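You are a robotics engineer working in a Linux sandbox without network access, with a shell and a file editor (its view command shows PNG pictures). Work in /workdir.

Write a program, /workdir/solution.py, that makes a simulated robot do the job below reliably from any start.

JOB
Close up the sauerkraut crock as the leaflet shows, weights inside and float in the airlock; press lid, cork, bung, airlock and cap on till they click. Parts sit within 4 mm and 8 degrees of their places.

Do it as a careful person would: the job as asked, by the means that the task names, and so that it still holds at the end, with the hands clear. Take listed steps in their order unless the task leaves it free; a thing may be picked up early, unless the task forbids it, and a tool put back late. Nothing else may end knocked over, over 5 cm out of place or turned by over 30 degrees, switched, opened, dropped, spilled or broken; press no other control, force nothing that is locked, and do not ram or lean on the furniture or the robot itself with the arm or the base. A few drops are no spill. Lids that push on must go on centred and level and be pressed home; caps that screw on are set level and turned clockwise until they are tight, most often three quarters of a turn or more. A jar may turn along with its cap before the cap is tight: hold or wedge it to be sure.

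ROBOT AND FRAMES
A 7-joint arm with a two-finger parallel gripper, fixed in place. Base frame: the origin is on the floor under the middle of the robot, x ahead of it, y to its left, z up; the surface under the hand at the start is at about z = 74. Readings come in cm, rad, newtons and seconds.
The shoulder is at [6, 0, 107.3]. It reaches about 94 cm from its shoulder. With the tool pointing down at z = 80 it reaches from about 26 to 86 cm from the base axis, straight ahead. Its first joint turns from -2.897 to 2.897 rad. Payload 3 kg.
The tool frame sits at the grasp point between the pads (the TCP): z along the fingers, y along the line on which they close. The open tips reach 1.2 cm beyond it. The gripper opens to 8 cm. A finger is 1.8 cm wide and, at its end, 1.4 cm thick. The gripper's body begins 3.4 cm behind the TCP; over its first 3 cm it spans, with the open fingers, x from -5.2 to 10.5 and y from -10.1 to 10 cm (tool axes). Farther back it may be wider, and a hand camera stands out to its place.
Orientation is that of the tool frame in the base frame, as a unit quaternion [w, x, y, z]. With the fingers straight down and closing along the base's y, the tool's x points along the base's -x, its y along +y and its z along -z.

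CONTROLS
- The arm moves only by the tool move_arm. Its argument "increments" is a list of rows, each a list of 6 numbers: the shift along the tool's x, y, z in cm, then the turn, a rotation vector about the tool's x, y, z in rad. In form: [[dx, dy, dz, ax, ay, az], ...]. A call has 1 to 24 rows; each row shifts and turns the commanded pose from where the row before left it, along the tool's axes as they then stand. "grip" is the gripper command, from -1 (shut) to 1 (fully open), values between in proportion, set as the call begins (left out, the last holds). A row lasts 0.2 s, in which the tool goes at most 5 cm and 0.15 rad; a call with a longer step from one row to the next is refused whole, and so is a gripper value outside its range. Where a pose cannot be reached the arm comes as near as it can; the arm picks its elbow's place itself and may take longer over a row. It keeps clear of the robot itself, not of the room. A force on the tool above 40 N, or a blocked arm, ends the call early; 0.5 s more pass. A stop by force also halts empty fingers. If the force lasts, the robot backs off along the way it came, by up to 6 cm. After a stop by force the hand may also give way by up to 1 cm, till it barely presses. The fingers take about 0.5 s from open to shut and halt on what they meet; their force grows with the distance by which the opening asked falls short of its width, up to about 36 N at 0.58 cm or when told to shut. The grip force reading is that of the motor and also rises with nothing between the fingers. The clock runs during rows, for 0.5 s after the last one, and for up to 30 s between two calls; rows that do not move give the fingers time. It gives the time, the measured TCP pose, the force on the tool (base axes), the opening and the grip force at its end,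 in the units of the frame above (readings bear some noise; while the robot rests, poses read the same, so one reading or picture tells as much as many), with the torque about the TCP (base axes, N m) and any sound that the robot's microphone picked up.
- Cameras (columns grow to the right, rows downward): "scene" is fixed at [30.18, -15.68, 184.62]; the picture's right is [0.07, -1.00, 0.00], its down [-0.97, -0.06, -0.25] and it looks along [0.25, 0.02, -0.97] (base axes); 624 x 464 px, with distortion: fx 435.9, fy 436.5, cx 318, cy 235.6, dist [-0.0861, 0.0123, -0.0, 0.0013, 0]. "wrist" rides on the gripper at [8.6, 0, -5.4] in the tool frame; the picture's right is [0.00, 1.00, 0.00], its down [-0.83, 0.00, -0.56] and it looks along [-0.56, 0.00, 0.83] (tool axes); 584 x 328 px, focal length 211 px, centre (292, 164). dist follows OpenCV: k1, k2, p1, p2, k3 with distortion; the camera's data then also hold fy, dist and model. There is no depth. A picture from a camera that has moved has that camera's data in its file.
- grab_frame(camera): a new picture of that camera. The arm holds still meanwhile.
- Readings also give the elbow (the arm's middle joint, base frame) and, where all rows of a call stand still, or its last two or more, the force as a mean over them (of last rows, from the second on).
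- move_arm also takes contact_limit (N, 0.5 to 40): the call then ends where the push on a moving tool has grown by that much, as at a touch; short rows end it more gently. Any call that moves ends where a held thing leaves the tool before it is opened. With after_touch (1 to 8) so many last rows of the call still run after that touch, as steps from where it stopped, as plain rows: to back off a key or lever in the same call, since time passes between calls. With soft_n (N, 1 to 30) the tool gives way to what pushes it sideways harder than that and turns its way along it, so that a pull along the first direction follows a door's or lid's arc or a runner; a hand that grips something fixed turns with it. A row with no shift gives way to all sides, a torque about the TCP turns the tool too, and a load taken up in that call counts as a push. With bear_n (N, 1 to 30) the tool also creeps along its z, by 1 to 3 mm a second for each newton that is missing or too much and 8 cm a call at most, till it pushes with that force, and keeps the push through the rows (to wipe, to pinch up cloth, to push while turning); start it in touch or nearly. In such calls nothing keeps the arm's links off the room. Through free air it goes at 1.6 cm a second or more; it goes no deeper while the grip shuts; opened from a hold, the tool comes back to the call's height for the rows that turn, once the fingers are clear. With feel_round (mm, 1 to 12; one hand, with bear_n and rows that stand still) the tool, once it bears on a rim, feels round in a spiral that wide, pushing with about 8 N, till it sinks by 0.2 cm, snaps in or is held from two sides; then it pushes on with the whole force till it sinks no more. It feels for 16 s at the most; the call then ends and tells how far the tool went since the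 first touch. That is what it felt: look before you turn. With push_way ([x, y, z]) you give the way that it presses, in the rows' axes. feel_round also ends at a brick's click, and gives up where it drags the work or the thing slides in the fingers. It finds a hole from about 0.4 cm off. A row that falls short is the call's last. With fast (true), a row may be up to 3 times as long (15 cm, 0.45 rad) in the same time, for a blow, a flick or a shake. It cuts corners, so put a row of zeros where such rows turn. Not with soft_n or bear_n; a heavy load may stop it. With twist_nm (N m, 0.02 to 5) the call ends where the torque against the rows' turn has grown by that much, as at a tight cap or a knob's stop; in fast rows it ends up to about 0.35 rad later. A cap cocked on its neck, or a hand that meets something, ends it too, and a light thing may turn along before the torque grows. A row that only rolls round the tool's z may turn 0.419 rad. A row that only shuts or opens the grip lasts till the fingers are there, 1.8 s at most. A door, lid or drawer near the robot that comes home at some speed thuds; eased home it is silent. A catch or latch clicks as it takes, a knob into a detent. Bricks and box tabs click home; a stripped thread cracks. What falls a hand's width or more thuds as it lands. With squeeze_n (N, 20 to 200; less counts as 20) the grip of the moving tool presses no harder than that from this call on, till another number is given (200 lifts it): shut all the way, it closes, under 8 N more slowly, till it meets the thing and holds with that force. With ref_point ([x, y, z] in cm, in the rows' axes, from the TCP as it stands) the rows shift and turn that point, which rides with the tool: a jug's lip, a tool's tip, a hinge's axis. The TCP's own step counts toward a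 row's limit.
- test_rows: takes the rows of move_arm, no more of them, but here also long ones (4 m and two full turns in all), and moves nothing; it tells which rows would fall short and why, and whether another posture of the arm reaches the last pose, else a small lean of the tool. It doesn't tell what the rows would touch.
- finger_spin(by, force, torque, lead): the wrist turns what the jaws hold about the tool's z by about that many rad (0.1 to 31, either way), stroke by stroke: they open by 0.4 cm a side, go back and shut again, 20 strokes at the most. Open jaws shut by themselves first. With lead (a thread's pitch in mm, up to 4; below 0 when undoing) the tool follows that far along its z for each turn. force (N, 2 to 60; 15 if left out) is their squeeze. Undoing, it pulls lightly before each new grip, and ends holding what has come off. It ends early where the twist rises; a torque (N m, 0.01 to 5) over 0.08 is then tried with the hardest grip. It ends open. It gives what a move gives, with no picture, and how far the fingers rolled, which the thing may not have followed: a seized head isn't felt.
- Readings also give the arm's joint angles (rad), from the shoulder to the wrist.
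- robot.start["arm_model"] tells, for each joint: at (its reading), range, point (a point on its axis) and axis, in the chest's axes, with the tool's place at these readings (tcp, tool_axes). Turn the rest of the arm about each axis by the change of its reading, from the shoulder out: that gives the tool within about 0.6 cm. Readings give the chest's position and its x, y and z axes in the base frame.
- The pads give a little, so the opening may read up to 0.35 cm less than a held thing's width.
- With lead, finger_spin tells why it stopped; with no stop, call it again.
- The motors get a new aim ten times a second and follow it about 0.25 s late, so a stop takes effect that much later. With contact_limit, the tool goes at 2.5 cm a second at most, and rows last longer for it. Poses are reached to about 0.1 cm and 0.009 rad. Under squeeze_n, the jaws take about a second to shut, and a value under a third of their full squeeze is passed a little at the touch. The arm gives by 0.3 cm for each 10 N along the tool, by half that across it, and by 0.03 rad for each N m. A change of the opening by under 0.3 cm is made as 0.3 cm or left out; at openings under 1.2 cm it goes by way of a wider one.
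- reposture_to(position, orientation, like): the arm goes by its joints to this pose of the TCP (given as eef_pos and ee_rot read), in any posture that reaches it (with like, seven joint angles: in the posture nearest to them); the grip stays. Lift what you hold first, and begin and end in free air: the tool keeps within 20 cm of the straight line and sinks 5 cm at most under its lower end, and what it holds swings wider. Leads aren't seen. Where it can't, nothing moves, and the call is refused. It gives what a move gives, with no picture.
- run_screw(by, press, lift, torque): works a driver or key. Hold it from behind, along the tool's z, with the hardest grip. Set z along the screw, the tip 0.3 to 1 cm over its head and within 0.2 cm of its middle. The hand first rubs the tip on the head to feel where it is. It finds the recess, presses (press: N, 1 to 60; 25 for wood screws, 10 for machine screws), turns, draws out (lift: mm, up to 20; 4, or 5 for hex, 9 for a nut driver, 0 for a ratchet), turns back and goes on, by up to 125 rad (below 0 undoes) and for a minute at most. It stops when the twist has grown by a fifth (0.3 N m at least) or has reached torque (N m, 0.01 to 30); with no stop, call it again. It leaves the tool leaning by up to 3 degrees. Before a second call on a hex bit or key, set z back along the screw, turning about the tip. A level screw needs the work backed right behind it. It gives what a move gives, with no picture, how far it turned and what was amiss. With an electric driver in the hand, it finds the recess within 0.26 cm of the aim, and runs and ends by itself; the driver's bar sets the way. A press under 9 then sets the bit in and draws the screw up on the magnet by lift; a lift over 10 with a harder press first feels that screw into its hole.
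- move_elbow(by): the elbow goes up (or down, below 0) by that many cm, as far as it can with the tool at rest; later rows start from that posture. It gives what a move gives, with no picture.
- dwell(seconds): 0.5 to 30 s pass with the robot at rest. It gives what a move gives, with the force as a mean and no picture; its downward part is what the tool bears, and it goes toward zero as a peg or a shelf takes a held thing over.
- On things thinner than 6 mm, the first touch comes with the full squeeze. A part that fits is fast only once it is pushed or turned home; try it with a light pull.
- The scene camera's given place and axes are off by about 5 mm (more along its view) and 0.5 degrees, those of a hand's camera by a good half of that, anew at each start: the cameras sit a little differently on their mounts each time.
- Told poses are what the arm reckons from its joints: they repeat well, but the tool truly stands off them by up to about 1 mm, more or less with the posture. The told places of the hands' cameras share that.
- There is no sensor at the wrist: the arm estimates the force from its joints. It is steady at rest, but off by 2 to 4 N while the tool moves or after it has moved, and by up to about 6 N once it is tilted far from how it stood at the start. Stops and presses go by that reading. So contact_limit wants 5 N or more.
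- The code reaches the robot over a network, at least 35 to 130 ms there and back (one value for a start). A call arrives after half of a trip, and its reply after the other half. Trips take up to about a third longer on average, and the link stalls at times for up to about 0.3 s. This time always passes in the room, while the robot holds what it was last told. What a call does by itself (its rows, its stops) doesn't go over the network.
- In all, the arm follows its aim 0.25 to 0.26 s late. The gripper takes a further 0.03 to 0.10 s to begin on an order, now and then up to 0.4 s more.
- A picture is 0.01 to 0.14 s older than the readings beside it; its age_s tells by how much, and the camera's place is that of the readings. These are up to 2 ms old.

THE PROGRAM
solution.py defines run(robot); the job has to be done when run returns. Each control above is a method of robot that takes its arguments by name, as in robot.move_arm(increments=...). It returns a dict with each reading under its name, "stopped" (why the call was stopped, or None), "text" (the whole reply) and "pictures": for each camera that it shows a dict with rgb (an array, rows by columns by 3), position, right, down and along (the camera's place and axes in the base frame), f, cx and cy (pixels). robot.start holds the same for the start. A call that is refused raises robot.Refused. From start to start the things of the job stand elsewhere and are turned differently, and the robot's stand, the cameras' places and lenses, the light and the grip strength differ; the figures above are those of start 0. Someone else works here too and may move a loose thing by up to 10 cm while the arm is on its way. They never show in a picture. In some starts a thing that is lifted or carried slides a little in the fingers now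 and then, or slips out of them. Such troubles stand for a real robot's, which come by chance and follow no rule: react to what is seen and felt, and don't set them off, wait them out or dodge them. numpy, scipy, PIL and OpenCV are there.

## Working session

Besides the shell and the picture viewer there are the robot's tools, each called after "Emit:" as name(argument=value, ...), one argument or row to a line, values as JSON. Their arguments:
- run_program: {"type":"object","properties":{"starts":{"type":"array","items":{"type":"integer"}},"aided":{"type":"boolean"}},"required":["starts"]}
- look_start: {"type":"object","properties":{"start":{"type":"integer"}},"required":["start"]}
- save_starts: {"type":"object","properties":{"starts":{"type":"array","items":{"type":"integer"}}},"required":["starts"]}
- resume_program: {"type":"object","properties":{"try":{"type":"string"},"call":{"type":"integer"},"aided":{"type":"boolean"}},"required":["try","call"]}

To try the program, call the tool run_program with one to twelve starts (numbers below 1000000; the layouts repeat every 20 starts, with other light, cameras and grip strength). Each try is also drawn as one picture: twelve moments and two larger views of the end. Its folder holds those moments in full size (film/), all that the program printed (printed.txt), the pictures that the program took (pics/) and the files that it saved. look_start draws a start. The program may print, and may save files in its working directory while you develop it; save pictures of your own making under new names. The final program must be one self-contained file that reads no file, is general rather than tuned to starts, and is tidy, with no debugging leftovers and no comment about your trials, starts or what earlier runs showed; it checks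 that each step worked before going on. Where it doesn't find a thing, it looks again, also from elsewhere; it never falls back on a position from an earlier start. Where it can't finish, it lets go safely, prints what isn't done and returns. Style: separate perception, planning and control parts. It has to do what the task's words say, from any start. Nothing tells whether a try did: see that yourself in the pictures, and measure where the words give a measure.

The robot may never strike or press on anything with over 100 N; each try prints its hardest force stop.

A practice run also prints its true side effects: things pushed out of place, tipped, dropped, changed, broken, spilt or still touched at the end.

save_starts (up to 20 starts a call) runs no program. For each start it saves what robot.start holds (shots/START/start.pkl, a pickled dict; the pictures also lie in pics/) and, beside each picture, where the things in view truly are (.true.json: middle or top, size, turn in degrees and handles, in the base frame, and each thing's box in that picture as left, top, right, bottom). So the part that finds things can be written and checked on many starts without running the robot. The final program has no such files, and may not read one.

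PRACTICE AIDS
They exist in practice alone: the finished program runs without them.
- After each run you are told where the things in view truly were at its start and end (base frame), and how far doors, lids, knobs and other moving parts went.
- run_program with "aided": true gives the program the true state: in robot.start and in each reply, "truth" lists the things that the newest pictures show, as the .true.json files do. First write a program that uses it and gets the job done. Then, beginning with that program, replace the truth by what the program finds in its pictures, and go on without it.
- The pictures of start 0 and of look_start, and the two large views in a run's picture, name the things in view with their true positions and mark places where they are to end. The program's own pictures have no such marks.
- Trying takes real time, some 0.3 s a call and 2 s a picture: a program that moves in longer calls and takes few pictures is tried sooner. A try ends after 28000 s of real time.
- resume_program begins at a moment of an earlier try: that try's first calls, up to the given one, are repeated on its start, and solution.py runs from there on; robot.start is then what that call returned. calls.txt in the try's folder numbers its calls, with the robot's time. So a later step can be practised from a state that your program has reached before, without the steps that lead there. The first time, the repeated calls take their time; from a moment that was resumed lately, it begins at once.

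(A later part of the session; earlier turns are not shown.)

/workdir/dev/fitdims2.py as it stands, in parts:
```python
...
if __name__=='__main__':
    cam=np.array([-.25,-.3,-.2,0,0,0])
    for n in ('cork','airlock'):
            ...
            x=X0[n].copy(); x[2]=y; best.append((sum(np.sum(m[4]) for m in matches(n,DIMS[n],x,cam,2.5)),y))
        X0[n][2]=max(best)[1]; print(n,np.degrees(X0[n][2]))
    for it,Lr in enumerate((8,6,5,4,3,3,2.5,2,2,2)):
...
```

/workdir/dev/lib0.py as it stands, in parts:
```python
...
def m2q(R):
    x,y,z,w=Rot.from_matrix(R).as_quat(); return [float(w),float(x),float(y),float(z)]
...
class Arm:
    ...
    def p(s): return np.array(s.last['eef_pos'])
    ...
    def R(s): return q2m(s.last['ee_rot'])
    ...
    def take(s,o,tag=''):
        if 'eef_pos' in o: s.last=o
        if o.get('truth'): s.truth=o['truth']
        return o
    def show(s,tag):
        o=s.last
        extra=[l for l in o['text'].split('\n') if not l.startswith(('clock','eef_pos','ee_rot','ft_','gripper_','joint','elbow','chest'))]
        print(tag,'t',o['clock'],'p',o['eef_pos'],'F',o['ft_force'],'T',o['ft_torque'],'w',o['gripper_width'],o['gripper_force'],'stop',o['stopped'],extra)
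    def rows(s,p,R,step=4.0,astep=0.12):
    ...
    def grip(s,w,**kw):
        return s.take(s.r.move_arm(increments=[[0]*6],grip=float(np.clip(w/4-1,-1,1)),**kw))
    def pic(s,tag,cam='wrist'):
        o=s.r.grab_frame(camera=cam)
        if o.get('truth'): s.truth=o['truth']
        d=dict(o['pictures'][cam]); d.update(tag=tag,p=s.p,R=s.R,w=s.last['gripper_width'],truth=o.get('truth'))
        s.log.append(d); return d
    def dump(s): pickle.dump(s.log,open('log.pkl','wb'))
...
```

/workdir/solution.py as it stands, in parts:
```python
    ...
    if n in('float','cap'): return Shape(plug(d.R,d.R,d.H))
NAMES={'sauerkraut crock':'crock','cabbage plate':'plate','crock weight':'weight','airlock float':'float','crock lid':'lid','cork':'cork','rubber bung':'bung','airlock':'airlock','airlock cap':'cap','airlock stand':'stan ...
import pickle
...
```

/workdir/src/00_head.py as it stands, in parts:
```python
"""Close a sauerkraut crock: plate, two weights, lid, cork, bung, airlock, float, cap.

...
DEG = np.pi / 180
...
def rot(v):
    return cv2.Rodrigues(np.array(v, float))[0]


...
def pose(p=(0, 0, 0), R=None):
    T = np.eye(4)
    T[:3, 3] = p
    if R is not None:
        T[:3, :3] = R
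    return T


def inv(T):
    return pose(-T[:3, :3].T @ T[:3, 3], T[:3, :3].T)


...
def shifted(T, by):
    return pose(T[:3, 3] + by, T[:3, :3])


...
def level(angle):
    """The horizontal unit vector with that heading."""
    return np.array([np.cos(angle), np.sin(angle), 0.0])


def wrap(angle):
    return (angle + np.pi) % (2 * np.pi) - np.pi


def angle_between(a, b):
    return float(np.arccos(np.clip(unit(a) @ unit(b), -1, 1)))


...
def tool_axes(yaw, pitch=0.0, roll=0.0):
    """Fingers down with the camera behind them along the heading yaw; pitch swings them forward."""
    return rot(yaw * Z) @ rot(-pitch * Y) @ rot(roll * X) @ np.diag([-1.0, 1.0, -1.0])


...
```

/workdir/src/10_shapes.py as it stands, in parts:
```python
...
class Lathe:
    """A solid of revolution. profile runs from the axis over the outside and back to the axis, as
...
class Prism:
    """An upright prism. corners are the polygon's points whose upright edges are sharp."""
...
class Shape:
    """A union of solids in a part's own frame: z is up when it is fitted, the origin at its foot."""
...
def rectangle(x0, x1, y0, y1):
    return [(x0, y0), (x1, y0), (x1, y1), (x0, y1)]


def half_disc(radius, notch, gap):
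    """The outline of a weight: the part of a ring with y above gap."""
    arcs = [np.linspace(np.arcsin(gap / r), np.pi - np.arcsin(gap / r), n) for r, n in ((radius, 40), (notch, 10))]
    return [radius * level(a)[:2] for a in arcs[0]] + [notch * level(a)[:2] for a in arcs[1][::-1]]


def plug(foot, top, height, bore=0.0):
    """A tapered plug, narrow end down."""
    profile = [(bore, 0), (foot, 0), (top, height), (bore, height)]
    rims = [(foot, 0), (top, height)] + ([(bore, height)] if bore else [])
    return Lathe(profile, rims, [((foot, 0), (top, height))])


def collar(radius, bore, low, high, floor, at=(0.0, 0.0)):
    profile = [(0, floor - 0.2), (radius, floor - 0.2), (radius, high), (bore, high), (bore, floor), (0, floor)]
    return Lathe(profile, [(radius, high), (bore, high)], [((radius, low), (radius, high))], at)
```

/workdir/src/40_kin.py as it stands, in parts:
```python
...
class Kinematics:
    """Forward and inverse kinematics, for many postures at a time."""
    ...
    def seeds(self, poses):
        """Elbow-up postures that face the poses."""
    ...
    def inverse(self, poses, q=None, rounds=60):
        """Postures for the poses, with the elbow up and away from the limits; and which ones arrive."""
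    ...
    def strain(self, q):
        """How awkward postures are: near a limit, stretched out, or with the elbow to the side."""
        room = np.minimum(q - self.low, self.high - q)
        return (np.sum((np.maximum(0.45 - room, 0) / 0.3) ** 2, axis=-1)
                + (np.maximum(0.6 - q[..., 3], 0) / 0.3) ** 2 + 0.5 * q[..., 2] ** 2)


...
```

View /workdir/view/t.png

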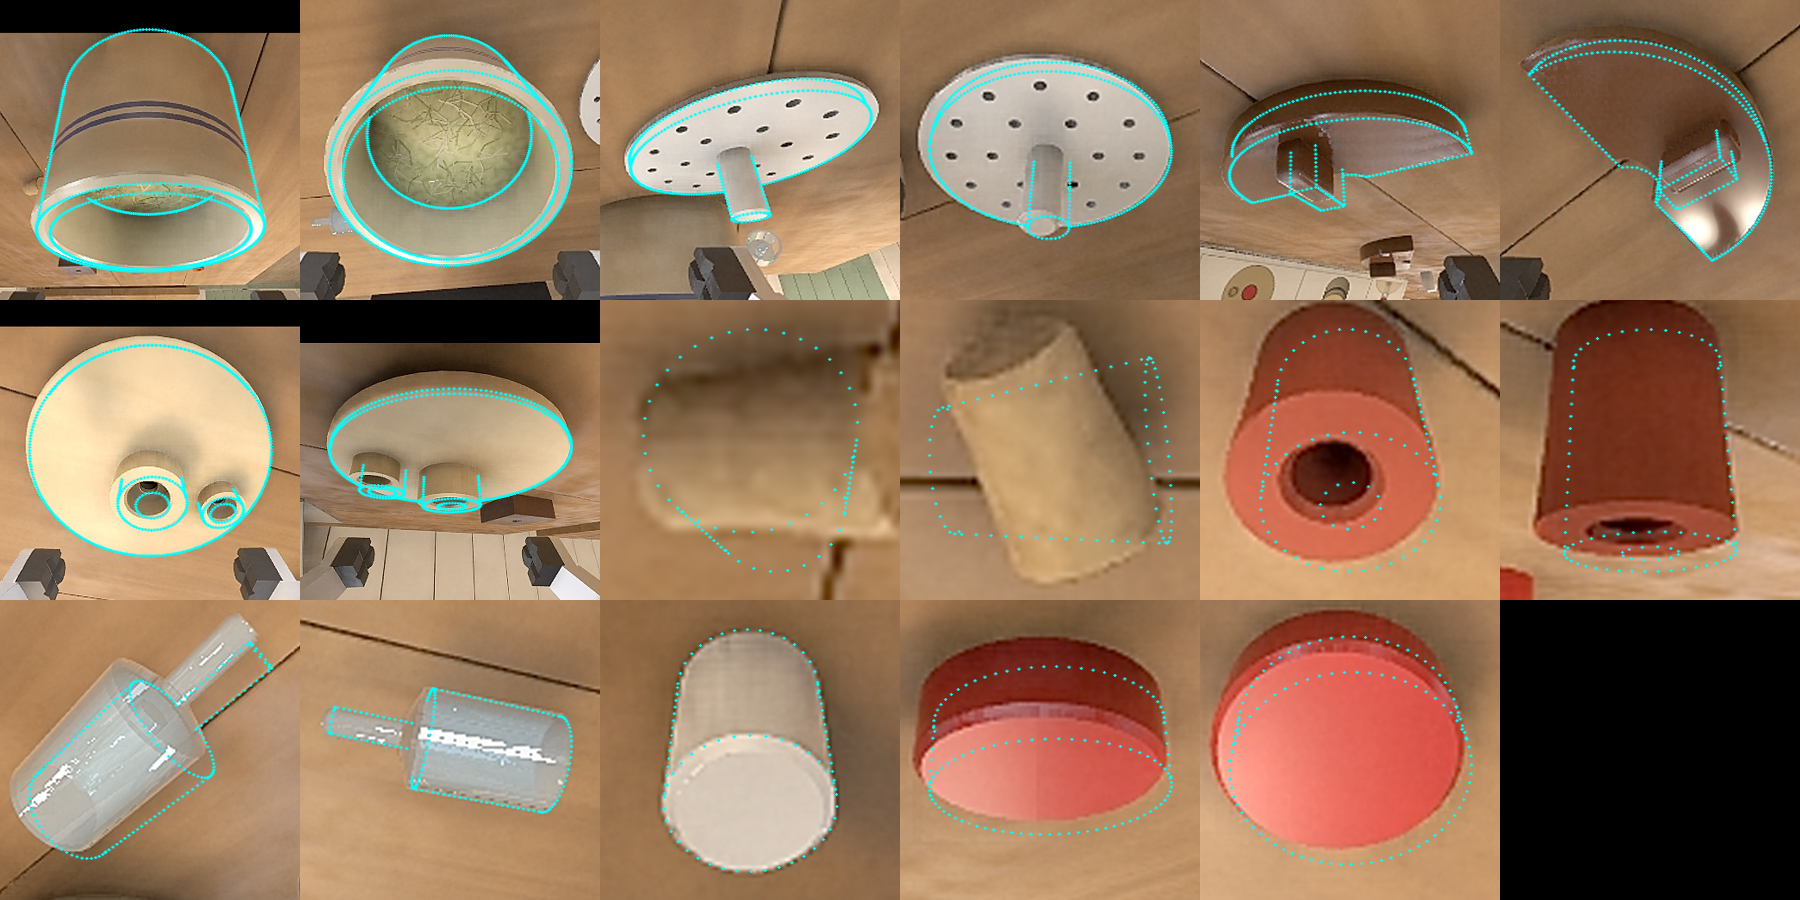

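```bash
cd /workdir/dev; sed -i 's/cam=np.array(\[-.25,-.3,-.2,0,0,0\])/cam=np.array([.25,.35,.1,0,0,0])/' fitdims2.py; sed -i "s/        X0\[n\]\[2\]=max(best)\[1\]; print/        X0[n][2]=max(best)[1]; print/" fitdims2.py; time python3 fitdims2.py
```

```text
cork 201.10818609091896
airlock 275.592699457926
8 [ 0.13   0.266  0.546 -0.028  0.063 -0.022] 0.9163610895682321
6 [ 0.12   0.297  0.614 -0.005  0.072 -0.034] 0.7912652106464667
5 [ 0.117  0.308  0.63   0.003  0.073 -0.038] 0.768062819710242
4 [ 0.126  0.267  0.635 -0.024  0.066 -0.004] 0.4218530790069187
3 [ 0.133  0.253  0.636 -0.034  0.059  0.011] 0.3979892885471815
3 [ 0.136  0.25   0.633 -0.036  0.057  0.016] 0.3876792087363396
2.5 [ 0.139  0.248  0.632 -0.038  0.056  0.02 ] 0.3761204652867174
2 [ 0.142  0.244  0.634 -0.04   0.054  0.026] 0.35842144674199616
2 [ 0.144  0.241  0.633 -0.042  0.052  0.029] 0.351995824082432
2 [ 0.144  0.238  0.634 -0.043  0.052  0.03 ] 0.3552148083920683
crock 0.3114729512642355 [53.336  1.183  0.341] {'R': 7.38, 'r': 6.37, 'H': 12.0, 'fill': 6.53, 'Rb': 7.19}
plate 0.4254498207396684 [ 46.419 -11.311  -1.693] {'R': 6.1, 't': 0.57, 'r': 0.91, 'H': 4.2}
weight 0.40804308037769893 [ 65.733 -36.821   3.031] {'R': 5.97, 'notch': 1.22, 'gap': 0.28, 't': 1.57, 'hw': 0.6, 'y0': 1.72, 'y1': 4.86, 'H': 3.2}
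lid 0.28576205484518885 [63.78  27.128 -1.558] {'R': 7.63, 'z0': 0.78, 'z1': 1.56, 'Rc': 2.21, 'rc': 1.22, 'H': 3.6, 'Rs': 1.41, 'rs': 0.89, 'Hs': 2.84, 'off': 4.92}
cork 0.30085214423943596 [67.664  9.842  3.54 ] {'r0': 0.81, 'r1': 1.05, 'H': 2.7}
bung 0.4852854937201337 [43.939 40.786  0.02 ] {'r0': 1.1, 'r1': 1.33, 'H': 2.9, 'b': 0.49}
airlock 0.18764274633272904 [42.789 15.201  4.741] {'R': 1.8, 'r': 0.45, 'zs': 2.8, 'zb': 3.06, 'H': 8.0}
float 0.1490388344157518 [76.062  9.589 -2.238] {'R': 1.11, 'H': 3.0}
cap 0.5832445406007007 [58.941 48.425 -2.876] {'R': 2.15, 'H': 1.3}
real	0m17.929s
user	0m18.016s
sys	0m0.263s
```

View /workdir/view/t.png

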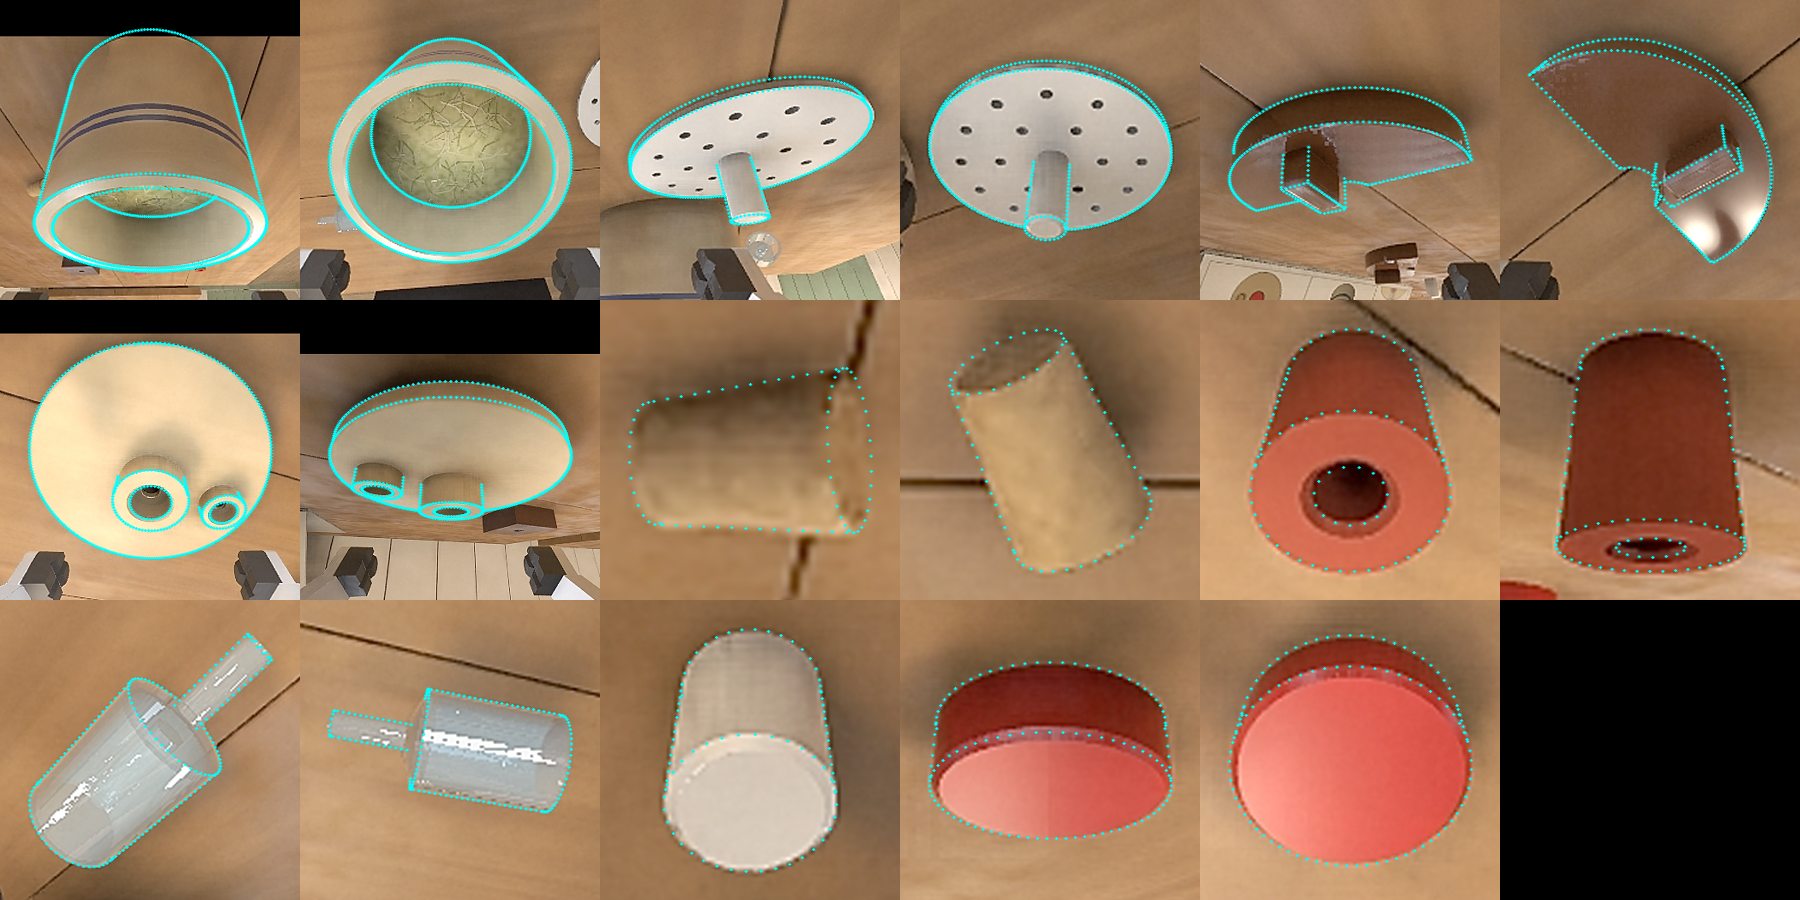

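```bash
cd /workdir/src; cat > 15_parts.py <<'E'
CROCK_HEIGHT, CABBAGE_HEIGHT = 12.0, 6.5
PLATE_THICKNESS, LID_PLUG = 0.6, 0.8
CORK_HOLE = (4.9, 0.0)
RIB_MIDDLE = 3.3

SHAPES = {
    "crock": Shape(Lathe([(0, 0), (7.2, 0), (7.35, 12), (6.4, 12), (6.4, 6.5), (0, 6.5)],
                         rims=[(7.2, 0), (7.35, 12), (6.4, 12), (6.4, 6.5)], sides=[((7.2, 0), (7.35, 12))])),
    "plate": Shape(Lathe([(0, 0), (6.1, 0), (6.1, 0.6), (0.9, 0.6), (0.9, 4.2), (0, 4.2)],
                         rims=[(6.1, 0), (6.1, 0.6), (0.9, 4.2)], sides=[((0.9, 0.6), (0.9, 4.2))])),
    "weight": Shape(Prism(half_disc(6.0, 1.2, 0.25), 0, 1.6, corners=(0, 39, 40, 49)),
                    Prism(rectangle(-0.6, 0.6, 1.7, 4.9), 1.6, 3.2, corners=range(4), foot=False)),
    "lid": Shape(Lathe([(0, 0), (6.3, 0), (6.3, 0.8), (7.6, 0.8), (7.6, 1.6), (0, 1.6)],
                       rims=[(7.6, 0.8), (7.6, 1.6)]),
                 collar(2.2, 1.22, 1.6, 3.6, 1.6), collar(1.4, 0.89, 1.6, 2.8, 1.6, CORK_HOLE)),
    "cork": Shape(plug(0.81, 1.05, 2.7)),
    "bung": Shape(plug(1.1, 1.3, 2.9, bore=0.5)),
    "airlock": Shape(Lathe([(0, 0), (0.45, 0), (0.45, 2.8), (1.8, 3.05), (1.8, 8), (0, 8)],
                           rims=[(0.45, 0), (1.8, 3.05), (1.8, 8)],
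                           sides=[((0.45, 0), (0.45, 2.8)), ((1.8, 3.05), (1.8, 8))])),
    "float": Shape(plug(1.1, 1.1, 3.0)),
    "cap": Shape(plug(2.15, 2.15, 1.3)),
    "stand": Shape(Prism(rectangle(-3.5, 3.5, -3.5, 3.5), 0, 2.6, corners=range(4))),
}

E
cd ../dev; cat > ex4.py <<'E'
import pickle
NAMES={'sauerkraut crock':'crock','cabbage plate':'plate','crock weight':'weight','airlock float':'float','crock lid':'lid','cork':'cork','rubber bung':'bung','airlock':'airlock','airlock cap':'cap','airlock stand':'stand','leaflet':'leaflet'}
class X4:
    def __init__(s,robot):
        s.r=robot; s.a=Arm(robot); s.K=Kinematics(robot.start)
    def T(s): return pose(s.a.p,s.a.R)
    def tr(s,n,k=0): return [t for t in s.a.truth if NAMES[t['name']]==n][k]
    def tell(s,*ns):
        for n in ns:
            for t in s.a.truth:
                if NAMES[t['name']]==n: print('      TRUE',n,t['centre'],t['yaw'],t['tilt'],t['foot_top_z'])
    def show(s,tag):
        o=s.a.last
        extra=[l for l in o['text'].split('\n') if not l.startswith(('clock','eef_pos','ee_rot','ft_','gripper_','joint','elbow','chest','stop'))]
        print(tag,'t',o['clock'],'p',o['eef_pos'],'F',o['ft_force'],'w',o['gripper_width'],o['gripper_force'],'stop',(o['stopped'] or '')[:70],extra)
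    def go(s,T,tag=None,**kw):
        s.a.go(T[:3,3],T[:3,:3],**kw)
        if tag: s.show(tag)
    def over(s,T,z=100):
        a=s.a; a.go(np.r_[a.p[:2],max(z,a.p[2])]); U=shifted(T,[0,0,z-T[2,3]])
        q,g=s.K.inverse([T]); assert g[0]
        q,g=s.K.inverse([U],q)
        a.take(s.r.reposture_to(position=[float(v) for v in U[:3,3]],orientation=m2q(U[:3,:3]),like=[float(v) for v in q[0]]))
    def pick(s,f,w,squeeze=200):
        T=f(); s.over(T); s.a.grip(min(8,w+2)); s.a.pic('pre'); T=f()
        s.go(T@pose([0,0,-6]),pad=2); s.a.pic('pre'); T=f(); s.go(T@pose([0,0,-6]),pad=1)
        s.go(T,'at',step=0.8,pad=2)
        s.a.take(s.r.move_arm(increments=[[0]*6],grip=-1,squeeze_n=squeeze)); s.show('shut')
        s.go(shifted(s.T(),[0,0,4]),'lifted',step=1,pad=2); s.a.pic('held')
    def down(s,T,deep=1.0,limit=6):
        s.go(shifted(T,[0,0,-deep]),'down',step=0.12,contact_limit=limit)
    def press(s,n=28,**kw):
        way=[float(v) for v in s.a.R.T@-Z]
        s.a.take(s.r.move_arm(increments=[[0]*6]*10,bear_n=n,push_way=way,**kw)); s.show('press')
    def leave(s,w):
        s.a.grip(w); s.show('open'); s.go(s.T()@pose([0,0,-7]),step=1.5,pad=2); s.a.pic('left')
    def thumb(s,p,top,w=0):
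        T=pose([p[0],p[1],top+1.28],tool_axes(0)); s.over(T,103); s.a.grip(w); s.go(shifted(T,[0,0,.6]),pad=2); s.down(T); s.press(); s.go(shifted(s.T(),[0,0,7]),pad=2); s.a.pic('pressed')
def run(robot):
    x=X4(robot); a=x.a; c=np.r_[x.tr('crock')['centre'][:2],74]
    def up(n,h,yaw=0,k=0): return lambda: pose(np.r_[x.tr(n,k)['centre'][:2],74+h],tool_axes(yaw))
    x.pick(up('plate',3.2,-1.0),1.8); x.tell('plate')
    T=pose(c+[0,0,6.5+3.2],tool_axes(0)); x.over(T); a.pic('over'); x.go(shifted(T,[0,0,7]),pad=2); a.pic('over'); x.go(shifted(T,[0,0,7]),pad=2); x.go(shifted(T,[0,0,.5]),step=0.7); x.down(T); x.tell('plate'); x.leave(3); x.tell('plate')
    for k in (0,1):
        def f():
            t=x.tr('weight',k); y=np.radians(t['yaw'])+np.pi/2
            yy=y if -1.5<wrap(y)<1.65 else y+np.pi
            f.sign=1 if yy==y else -1
            return pose(np.r_[t['centre'][:2],74+3.0],tool_axes(yy))
        x.pick(f,1.2); x.tell('weight')
        y=np.pi/2 if k==0 else -np.pi/2
        T=pose(c+[0,0,7.1+3.0]+3.1*level(y),tool_axes(y if f.sign>0 else y+np.pi)); x.over(T); a.pic('over'); x.go(shifted(T,[0,0,6]),pad=2); a.pic('over'); x.go(shifted(T,[0,0,6]),pad=2); x.go(shifted(T,[0,0,.5]),step=0.7); x.down(T); x.tell('weight'); x.leave(2.4); x.tell('weight')
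    ly=np.radians(x.tr('lid')['yaw'])
    x.pick(up('lid',3.05,ly+np.pi),4.4); x.tell('lid')
    T=pose(c+[0,0,11.2+3.05],tool_axes(0.0)); x.over(T); a.pic('over'); x.go(shifted(T,[0,0,2]),pad=2); a.pic('over'); x.go(shifted(T,[0,0,2]),pad=2); x.down(T); x.tell('lid'); x.press(); x.tell('lid'); x.leave(6); x.tell('lid','crock')
    a.dump()
E
cat lib0.py ../src/00_head.py ../src/10_shapes.py ../src/15_parts.py ../src/40_kin.py ex4.py > ../solution.py
```

```text
(no output)
```

Emit:
run_program(
  starts=[24],
  aided=true,
)

```text
start 24: the program ran to its end; ended at 127 s after 88 calls; force stops 0; side effects: none; picture: runs/006_start24/film.png
truly, at the start (base frame, cm): sauerkraut crock middle [53.4, 1.2, 80.0], turned 7.0 degrees; cabbage plate middle [53.7, -17.5, 76.1], turned -118.0 degrees; crock weight middle [65.8, -36.9, 75.6], turned 174.0 degrees; crock weight middle [74.1, -11.7, 75.6], turned -114.0 degrees; airlock float middle [76.1, 9.6, 75.5], turned -93.0 degrees; crock lid middle [63.9, 27.1, 75.8], turned -89.0 degrees; cork middle [67.8, 9.8, 74.9], turned 23.0 degrees; rubber bung middle [44.0, 40.8, 75.5], turned -19.0 degrees; airlock middle [42.9, 15.2, 75.8], turned -178.0 degrees; airlock cap middle [59.0, 48.4, 74.6], turned -179.0 degrees
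truly, at the end (base frame, cm): sauerkraut crock middle [53.4, 1.2, 80.0], turned 7.0 degrees; cabbage plate middle [53.4, 1.1, 82.5], turned -61.0 degrees; crock weight middle [53.5, 4.3, 82.5], turned 0.0 degrees; crock weight middle [53.5, -1.8, 82.5], turned 180.0 degrees; airlock float middle [76.1, 9.6, 75.5], turned -93.0 degrees; crock lid middle [53.4, 1.2, 87.0], turned 180.0 degrees; rubber bung middle [44.0, 40.8, 75.5], turned -19.0 degrees; airlock middle [42.9, 15.2, 75.8], turned -178.0 degrees; airlock cap middle [59.0, 48.4, 74.6], turned -179.0 degrees; leaflet middle [94.2, -4.8, 87.3], turned -81.0 degrees
 weight [65.9, -36.9, 79.6] 174.0 0 [78.0, 81.2]
      TRUE weight [74.1, -11.7, 75.6] -114.0 0 [74.0, 77.2]
down t 58.5 p [53.43, 4.34, 83.91] F [-1.1, 0.4, -0.9] w 1.18 29.1 stop stopped in row 10: the force on the tool changed by as much as was ask []
      TRUE weight [53.5, 4.3, 82.5] 0.0 0 [80.9, 84.1]
      TRUE weight [74.1, -11.7, 75.6] -114.0 0 [74.0, 77.2]
open t 59.6 p [53.42, 4.36, 83.91] F [-1.4, 0.3, -0.2] w 2.37 0.0 stop  ['mean force: [-1.39, 0.4, -0.47]']
      TRUE weight [53.5, 4.3, 82.5] 0.0 0 [80.9, 84.1]
      TRUE weight [74.1, -11.7, 75.6] -114.0 0 [74.0, 77.2]
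at t 72.7 p [74.15, -11.69, 76.94] F [-0.2, 0.9, 0.0] w 3.18 0.0 stop  ['mean force: [-0.15, 0.78, -0.14]']
shut t 74.5 p [74.16, -11.64, 76.97] F [0.3, 0.2, 0.2] w 1.18 29.0 stop  ['mean force: [0.29, 0.35, 0.13]']
lifted t 77.1 p [74.21, -11.72, 81.03] F [-0.2, 0.8, -2.0] w 1.18 28.6 stop  ['mean force: [-0.2, 0.81, -2.06]']
      TRUE weight [53.5, 4.3, 82.5] 0.0 0 [80.9, 84.1]
      TRUE weight [74.1, -11.7, 79.7] -114.0 0 [78.1, 81.3]
down t 89.2 p [53.46, -1.91, 83.84] F [-0.6, 0.4, 0.7] w 1.18 29.1 stop stopped in row 9: the force on the tool changed by as much as was aske []
      TRUE weight [53.5, 4.3, 82.5] 0.0 0 [80.9, 84.1]
      TRUE weight [53.5, -1.8, 82.5] 180.0 0 [80.9, 84.1]
open t 90.7 p [53.45, -1.92, 83.85] F [-0.4, 0.4, 1.2] w 2.37 0.0 stop  ['mean force: [-0.47, 0.44, 0.93]']
      TRUE weight [53.5, 4.3, 82.5] 0.0 0 [80.9, 84.1]
      TRUE weight [53.5, -1.8, 82.5] 180.0 0 [80.9, 84.1]
at t 105.5 p [63.89, 27.06, 77.05] F [0.4, 0.7, 0.2] w 6.36 0.1 stop  ['mean force: [0.35, 0.63, 0.19]']
shut t 107.0 p [63.91, 27.09, 77.09] F [-1.7, 0.3, -0.7] w 4.37 28.8 stop  ['mean force: [-0.89, 0.62, -0.19]']
lifted t 108.9 p [63.95, 27.13, 81.09] F [0.0, -0.3, -0.9] w 4.37 29.6 stop  ['mean force: [-0.15, -0.28, -1.48]']
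      TRUE lid [64.0, 27.1, 79.8] -89.0 0 [78.0, 81.6]
down t 120.4 p [53.4, 1.14, 88.44] F [1.6, 0.2, -0.4] w 4.37 28.4 stop stopped in row 18: the force on the tool changed by as much as was ask []
      TRUE lid [53.5, 1.2, 87.1] 180.0 0 [85.3, 89.0]
press t 123.0 p [53.4, 1.16, 88.25] F [-11.6, 0.5, 27.0] w 4.37 29.1 stop  ['mean force: [-9.38, 0.39, 23.18]', 'heard: snap']
      TRUE lid [53.4, 1.2, 87.0] 180.0 0 [85.2, 88.8]
open t 125.3 p [53.4, 1.16, 88.25] F [-0.1, 0.8, -0.1] w 5.99 0.1 stop  ['mean force: [0.02, 0.91, -0.11]']
      TRUE lid [53.4, 1.2, 87.0] 180.0 0 [85.2, 88.8]
      TRUE crock [53.4, 1.2, 80.0] 7.0 0 [74.0, 86.0]
```

```bash
cd /workdir/dev; python3 - <<'E'
s=open('ex4.py').read(); open('x4lib.py','w').write(s[:s.index('def run(robot)')])
E
cat > ex5.py <<'E'
def lying(mid,head,H,slope,z):
    R=rot(head*Z)@rot((np.pi/2-slope)*Y); return pose(np.r_[mid[:2],74+z]-R@[0,0,H/2],R)
def lygrasp(P,alpha,h,lift=0.12):
    if alpha<0: P=P@pose(R=rot(np.pi*Z))
    T=P@pose([0,0,h],tool_axes(0,alpha)); th=angle_between(T[:3,2],-Z)
    T[2,3]=max(T[2,3],74+1.28*np.cos(th)+.87*np.sin(th)+lift)
    return T,inv(P)@T
def run(robot):
    x=X4(robot); a=x.a; a.pic('s'); c=np.array([53.4,1.2,74]); 
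    P=lying([67.7,9.85],203*DEG,2.7,5*DEG,.93); T,G=lygrasp(P,85*DEG,1.5)
    x.pick(lambda:T,2.1); x.tell('cork')
    P=lying([55,-25],180*DEG,2.7,5*DEG,.93); T=P@G; x.over(T); x.go(shifted(T,[0,0,1]),pad=1); x.go(shifted(T,[0,0,.03]),step=.3,pad=1); x.leave(4); x.tell('cork')
    for al,h in ((70,1.6),(60,1.8),(50,1.8),(40,1.8),(-60,1.8),(50,2.1)):
        t=x.tr('cork'); P=lying(t['centre'],(t['yaw']+180)*DEG,2.7,5*DEG,.93); P=lying(t['centre'],180*DEG,2.7,5*DEG,.93)
        T,G=lygrasp(P,al*DEG,h); print('ALPHA',al,h,G[:3,3])
        x.pick(lambda:T,2.1); x.tell('cork'); print('      expect',np.array(t['centre'])+[0,0,4])
        if h==2.1: break
        x.go(shifted(T,[0,0,1]),pad=1); x.go(shifted(T,[0,0,.03]),step=.3,pad=1); x.leave(4); x.tell('cork')
    goal=pose(c+[-4.9,0,11.2+2.8]); T=goal@G; x.over(T); x.go(shifted(T,[0,0,1]),pad=2); a.pic('over'); x.tell('cork'); x.go(shifted(T,[0,0,1]),pad=2)
    x.down(T,2.0); a.pic('in'); x.tell('cork'); x.leave(4); x.tell('cork')
    x.thumb(goal[:3,3],x.tr('cork')['centre'][2]+1.35); x.tell('cork')
    a.dump()
E
cat lib0.py ../src/00_head.py ../src/10_shapes.py ../src/15_parts.py ../src/40_kin.py x4lib.py ex5.py > ../solution.py
```

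```text
(no output)
```

Emit:
resume_program(
  try="006_start24",
  call=88,
  aided=true,
)

```text
start 24: the program crashed; ended at 221 s after 68 calls; force stops 0; side effects: none; picture: runs/007_start24/film.png
truly, at the start (base frame, cm): sauerkraut crock middle [53.4, 1.2, 80.0], turned 7.0 degrees; cabbage plate middle [53.7, -17.5, 76.1], turned -118.0 degrees; crock weight middle [65.8, -36.9, 75.6], turned 174.0 degrees; crock weight middle [74.1, -11.7, 75.6], turned -114.0 degrees; airlock float middle [76.1, 9.6, 75.5], turned -93.0 degrees; crock lid middle [63.9, 27.1, 75.8], turned -89.0 degrees; cork middle [67.8, 9.8, 74.9], turned 23.0 degrees; rubber bung middle [44.0, 40.8, 75.5], turned -19.0 degrees; airlock middle [42.9, 15.2, 75.8], turned -178.0 degrees; airlock cap middle [59.0, 48.4, 74.6], turned -179.0 degrees
truly, at the end (base frame, cm): sauerkraut crock middle [53.4, 1.2, 80.0], turned 7.0 degrees; cabbage plate middle [53.4, 1.1, 82.5], turned -61.0 degrees; airlock float middle [76.1, 9.6, 75.5], turned -93.0 degrees; crock lid middle [53.4, 1.2, 87.0], turned 180.0 degrees; cork middle [55.3, -23.9, 74.9], turned 86.0 degrees; rubber bung middle [44.0, 40.8, 75.5], turned -19.0 degrees; airlock middle [42.9, 15.2, 75.8], turned -178.0 degrees; airlock cap middle [59.0, 48.4, 74.6], turned -179.0 degrees
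0.5, -1.4] w 4.0 0.0 stop  ['mean force: [-1.22, 0.31, -0.67]']
shut t 169.6 p [54.75, -24.81, 75.55] F [-1.4, 0.6, 0.2] w 1.89 29.2 stop  ['mean force: [-1.48, 0.7, -0.15]']
lifted t 171.4 p [54.74, -24.73, 79.52] F [-1.0, -0.7, -1.3] w 1.89 29.4 stop  ['mean force: [-1.32, -0.12, -1.03]']
      TRUE cork [55.0, -24.8, 78.9] 60.0 85 [77.6, 80.3]
      expect [ 55.  -24.8  78.9]
open t 175.2 p [54.77, -24.87, 75.62] F [-1.9, 0.2, 0.2] w 3.96 0.0 stop  ['mean force: [-1.92, 0.18, 0.15]']
      TRUE cork [54.9, -25.0, 74.9] 48.0 85 [73.7, 76.2]
ALPHA 60 1.8 [-0.68  0.    1.86]
at t 191.8 p [54.4, -25.05, 75.61] F [-2.1, 0.8, -1.0] w 3.96 0.0 stop  ['mean force: [-1.9, 0.73, -1.01]']
shut t 192.8 p [54.4, -25.05, 75.61] F [-2.0, 0.9, -1.0] w 1.92 28.9 stop  ['mean force: [-2.09, 0.85, -0.99]']
lifted t 194.6 p [54.32, -25.03, 79.6] F [-1.5, -0.4, -1.5] w 1.92 28.4 stop  ['mean force: [-1.36, -0.25, -1.45]']
      TRUE cork [55.0, -25.1, 78.9] 54.0 85 [77.6, 80.2]
      expect [ 54.9 -25.   78.9]
open t 198.4 p [54.5, -25.04, 75.79] F [-1.6, 1.2, 0.1] w 4.03 0.1 stop  ['mean force: [-1.47, 1.17, 0.03]']
      TRUE cork [55.3, -24.2, 74.9] 84.0 85 [73.4, 76.4]
ALPHA 50 1.8 [-0.7   0.    1.86]
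at t 210.6 p [54.88, -24.19, 75.66] F [-2.6, 0.3, -2.2] w 4.03 0.0 stop  ['mean force: [-2.5, 0.26, -1.69]']
shut t 211.6 p [54.88, -24.19, 75.67] F [-2.6, 0.4, -2.1] w 1.89 28.9 stop  ['mean force: [-2.56, 0.39, -2.18]']
lifted t 213.4 p [54.82, -24.21, 79.66] F [-1.7, 0.2, -2.3] w 1.89 29.0 stop  ['mean force: [-1.71, 0.2, -2.6]']
      TRUE cork [55.2, -24.3, 78.9] 86.0 85 [77.5, 80.4]
      expect [ 55.3 -24.2  78.9]
open t 217.2 p [54.95, -24.22, 75.72] F [-2.3, 0.6, -2.3] w 4.0 0.0 stop  ['mean force: [-2.22, 0.6, -2.29]']
      TRUE cork [55.3, -23.9, 74.9] 86.0 85 [73.8, 76.1]
ALPHA 40 1.8 [-0.67  0.    1.86]
Traceback (most recent call last):
  File "solution.py", line 497, in run
    x.pick(lambda:T,2.1); x.tell('cork'); print('      expect',np.array(t['centre'])+[0,0,4])
    ~~~~~~^^^^^^^^^^^^^^
  File "solution.py", line 468, in pick
    T=f(); s.over(T); s.a.grip(min(8,w+2)); s.a.pic('pre'); T=f()
           ~~~~~~^^^
  File "solution.py", line 464, in over
    q,g=s.K.inverse([T]); assert g[0]
                                 ~^^^
AssertionError
```

```bash
cd /workdir/dev; grep -n -A1 "213.4" ../runs/007_start24/calls.txt; head -3 ../runs/007_start24/calls.txt; python3 - <<'E'
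s=open('x4lib.py').read()
s=s.replace("""        q,g=s.K.inverse([T]); assert g[0]
""","""        q=np.repeat(s.K.seeds(T[None]),5,0); q[:,4]=[0,1.2,-1.2,2,-2]; q[:,6]=np.clip(q[:,6]-q[:,4],-3.3,1.8)
        q,g=s.K.inverse([T]*5,q); assert g.any(); q=q[[np.argmin(s.K.strain(q)+99*~g)]]
""")
open('x4lib.py','w').write(s)
s=open('ex5.py').read(); s=s[:s.index('def run(robot)')]
s+='''
def run(robot):
    x=X4(robot); a=x.a; a.pic('s'); c=np.array([53.4,1.2,74]); x.tell('cork')
    t=x.tr('cork'); P=lying(t['centre'],180*DEG,2.7,5*DEG,t['centre'][2]-74); G=inv(P)@x.T(); print(G)
    goal=pose(c+[-4.9,0,11.2+2.8],rot(0.6*Z)); T=goal@G; x.over(T); x.go(shifted(T,[0,0,1]),pad=2); a.pic('over'); x.tell('cork'); x.go(shifted(T,[0,0,1]),pad=2)
    x.down(T,2.0); a.pic('in'); x.tell('cork'); x.leave(4); x.tell('cork')
    x.thumb(goal[:3,3],x.tr('cork')['centre'][2]+1.35); x.tell('cork')
    x.pick(lambda:pose(np.r_[x.tr('bung')['centre'][:2],74+2.9],tool_axes(0.7)),2.6); x.tell('bung')
    T=pose(c+[0,0,11.2+3.6+2.9],tool_axes(0)); x.over(T); x.go(shifted(T,[0,0,1]),pad=2); a.pic('over'); x.go(shifted(T,[0,0,1]),pad=2); x.down(T,2.5); x.tell('bung'); x.press(); x.tell('bung'); x.leave(4.5); x.tell('bung')
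    x.thumb(c,x.tr('bung')['centre'][2]+1.45); x.tell('bung')
    P=lying(x.tr('airlock')['centre'],271.6*DEG,8,0,1.8); T,G=lygrasp(P,90*DEG,6)
    x.pick(lambda:T,3.6); x.tell('airlock')
    P=lying([60,-22],180*DEG,8,0,1.8); T=P@G; x.over(T); x.go(shifted(T,[0,0,1]),pad=1); x.go(shifted(T,[0,0,.0]),step=.3,pad=1); x.leave(5.5); x.tell('airlock')
    P=lying(x.tr('airlock')['centre'],180*DEG,8,0,1.8); T,G=lygrasp(P,50*DEG,6)
    x.pick(lambda:T,3.6); x.tell('airlock')
    top=x.tr('bung')['centre'][2]+1.45
    T=pose(np.r_[c[:2],top],rot(0.9*Z))@G; x.over(T,103); x.go(shifted(T,[0,0,1]),pad=2); a.pic('over'); x.tell('airlock'); x.go(shifted(T,[0,0,1]),pad=2)
    x.down(T,3.0); a.pic('in'); x.tell('airlock'); x.press(); x.tell('airlock'); x.leave(6); x.tell('airlock')
    top=x.tr('airlock')['centre'][2]+4
    x.pick(lambda:pose(np.r_[x.tr('float')['centre'][:2],74+3.2],tool_axes(0.0)),2.2); x.tell('float')
    T=pose(np.r_[c[:2],top+1.45],tool_axes(0)); x.over(T,104); x.go(shifted(T,[0,0,3]),pad=2); a.pic('over'); x.go(shifted(T,[0,0,3]),pad=2); x.go(T,'in',step=.4,pad=2); x.tell('float'); x.leave(4); x.tell('float')
    x.pick(lambda:pose(np.r_[x.tr('cap')['centre'][:2],74+1.42],tool_axes(0.7)),4.3); x.tell('cap')
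    T=pose(np.r_[c[:2],top+1.42],tool_axes(0)); x.over(T,104); x.go(shifted(T,[0,0,1]),pad=2); a.pic('over'); x.go(shifted(T,[0,0,1]),pad=2); x.down(T,1.5); x.tell('cap'); x.press(); x.tell('cap'); x.leave(6.5); x.tell('cap')
    x.thumb(c,x.tr('cap')['centre'][2]+.65); x.tell('cap','airlock','float','bung','cork','lid','crock')
    a.dump()
'''
open('ex6.py','w').write(s)
E
cat lib0.py ../src/00_head.py ../src/10_shapes.py ../src/15_parts.py ../src/40_kin.py x4lib.py ex6.py > ../solution.py
```

```text
149:149 213.4 s move_arm
150-150 213.5 s grab_frame
1 0.8 s move_arm
2 3.7 s reposture_to
3 4.8 s move_arm
```

Emit:
resume_program(
  try="007_start24",
  call=149,
  aided=true,
)

```text
start 24: the program ran to its end; ended at 427 s after 137 calls; force stops 0; side effects: none; picture: runs/008_start24/film.png
truly, at the start (base frame, cm): sauerkraut crock middle [53.4, 1.2, 80.0], turned 7.0 degrees; cabbage plate middle [53.7, -17.5, 76.1], turned -118.0 degrees; crock weight middle [65.8, -36.9, 75.6], turned 174.0 degrees; crock weight middle [74.1, -11.7, 75.6], turned -114.0 degrees; airlock float middle [76.1, 9.6, 75.5], turned -93.0 degrees; crock lid middle [63.9, 27.1, 75.8], turned -89.0 degrees; cork middle [67.8, 9.8, 74.9], turned 23.0 degrees; rubber bung middle [44.0, 40.8, 75.5], turned -19.0 degrees; airlock middle [42.9, 15.2, 75.8], turned -178.0 degrees; airlock cap middle [59.0, 48.4, 74.6], turned -179.0 degrees
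truly, at the end (base frame, cm): sauerkraut crock middle [53.4, 1.2, 80.0], turned 7.0 degrees; crock lid middle [53.4, 1.2, 87.0], turned 180.0 degrees; cork middle [48.5, 1.2, 88.4], turned -59.0 degrees; rubber bung middle [53.4, 1.2, 88.8], turned -59.0 degrees; airlock middle [53.4, 1.2, 92.5], turned -111.0 degrees; airlock cap middle [53.4, 1.2, 96.3], turned 140.0 degrees
.4, 1.1, 92.5] -111.0 0 [88.5, 96.5]
open t 352.7 p [53.39, 1.17, 94.56] F [-1.2, 0.9, -2.5] w 6.03 0.1 stop  ['mean force: [-1.35, 1.12, -2.45]']
      TRUE airlock [53.4, 1.2, 92.5] -111.0 0 [88.5, 96.5]
at t 366.5 p [76.07, 9.59, 77.21] F [-0.8, -0.4, 1.4] w 4.22 0.1 stop  ['mean force: [-0.84, -0.21, 1.11]']
shut t 367.6 p [76.07, 9.59, 77.22] F [-0.9, -0.4, 1.3] w 2.11 29.0 stop  ['mean force: [-0.81, -0.4, 1.25]']
lifted t 369.4 p [76.13, 9.57, 81.19] F [-0.5, 0.2, -1.5] w 2.11 29.0 stop  ['mean force: [-0.52, 0.26, -1.16]']
      TRUE float [76.2, 9.6, 79.5] -94.0 0 [78.0, 81.0]
in t 379.0 p [53.4, 1.22, 97.91] F [-0.4, 0.8, -0.3] w 2.11 28.7 stop  ['mean force: [-0.38, 0.89, -0.32]']
      TRUE float [53.5, 1.2, 96.2] -94.0 0 [94.7, 97.8]
open t 380.0 p [53.4, 1.23, 97.91] F [-0.5, 0.9, -0.2] w 4.03 0.0 stop  ['mean force: [-0.45, 0.85, -0.18]']
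      TRUE float [53.5, 1.2, 94.1] -94.0 0 [92.6, 95.7]
at t 393.8 p [59.05, 48.46, 75.39] F [-0.9, 1.3, -0.7] w 6.33 0.1 stop  ['mean force: [-0.81, 1.04, -0.59]']
shut t 395.4 p [59.05, 48.46, 75.39] F [-0.9, 1.2, -0.8] w 4.22 28.5 stop  ['mean force: [-0.88, 1.28, -0.77]']
lifted t 397.2 p [59.02, 48.39, 79.36] F [-1.1, 0.5, -0.7] w 4.22 29.0 stop  ['mean force: [-1.06, 0.68, -0.6]']
      TRUE cap [59.0, 48.4, 78.6] -179.0 0 [78.0, 79.3]
down t 409.0 p [53.46, 1.18, 97.16] F [-0.6, 0.8, 1.7] w 4.22 29.7 stop stopped in row 19: the force on the tool changed by as much as was ask []
      TRUE cap [53.4, 1.2, 96.4] 140.0 0 [95.7, 97.1]
press t 411.7 p [53.57, 1.19, 96.52] F [-3.8, -1.5, 27.5] w 4.22 29.3 stop  ['mean force: [-3.66, -1.15, 22.73]', 'heard: snap']
      TRUE cap [53.5, 1.2, 96.3] 140.0 0 [95.6, 96.9]
open t 413.1 p [53.68, 1.21, 96.44] F [-0.5, -0.5, -0.1] w 6.51 0.0 stop  ['mean force: [-0.69, -0.17, 0.46]']
      TRUE cap [53.4, 1.2, 96.3] 140.0 0 [95.6, 96.9]
down t 422.4 p [53.43, 1.19, 98.11] F [1.2, 0.7, 0.0] w 0.0 20.3 stop stopped in row 11: the force on the tool changed by as much as was ask []
press t 425.0 p [53.5, 1.19, 98.1] F [-6.0, 0.4, 29.7] w 0.0 20.1 stop  ['mean force: [-4.67, 0.42, 25.17]']
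      TRUE cap [53.4, 1.2, 96.3] 140.0 0 [95.6, 96.9]
      TRUE airlock [53.4, 1.2, 92.5] -111.0 0 [88.5, 96.5]
      TRUE float [53.5, 1.2, 94.1] -94.0 0 [92.6, 95.7]
      TRUE bung [53.4, 1.2, 88.8] -59.0 0 [87.3, 90.2]
      TRUE cork [48.5, 1.2, 88.4] -59.0 0 [87.0, 89.7]
      TRUE lid [53.4, 1.2, 87.0] 180.0 0 [85.2, 88.8]
      TRUE crock [53.4, 1.2, 80.0] 7.0 0 [74.0, 86.0]
```

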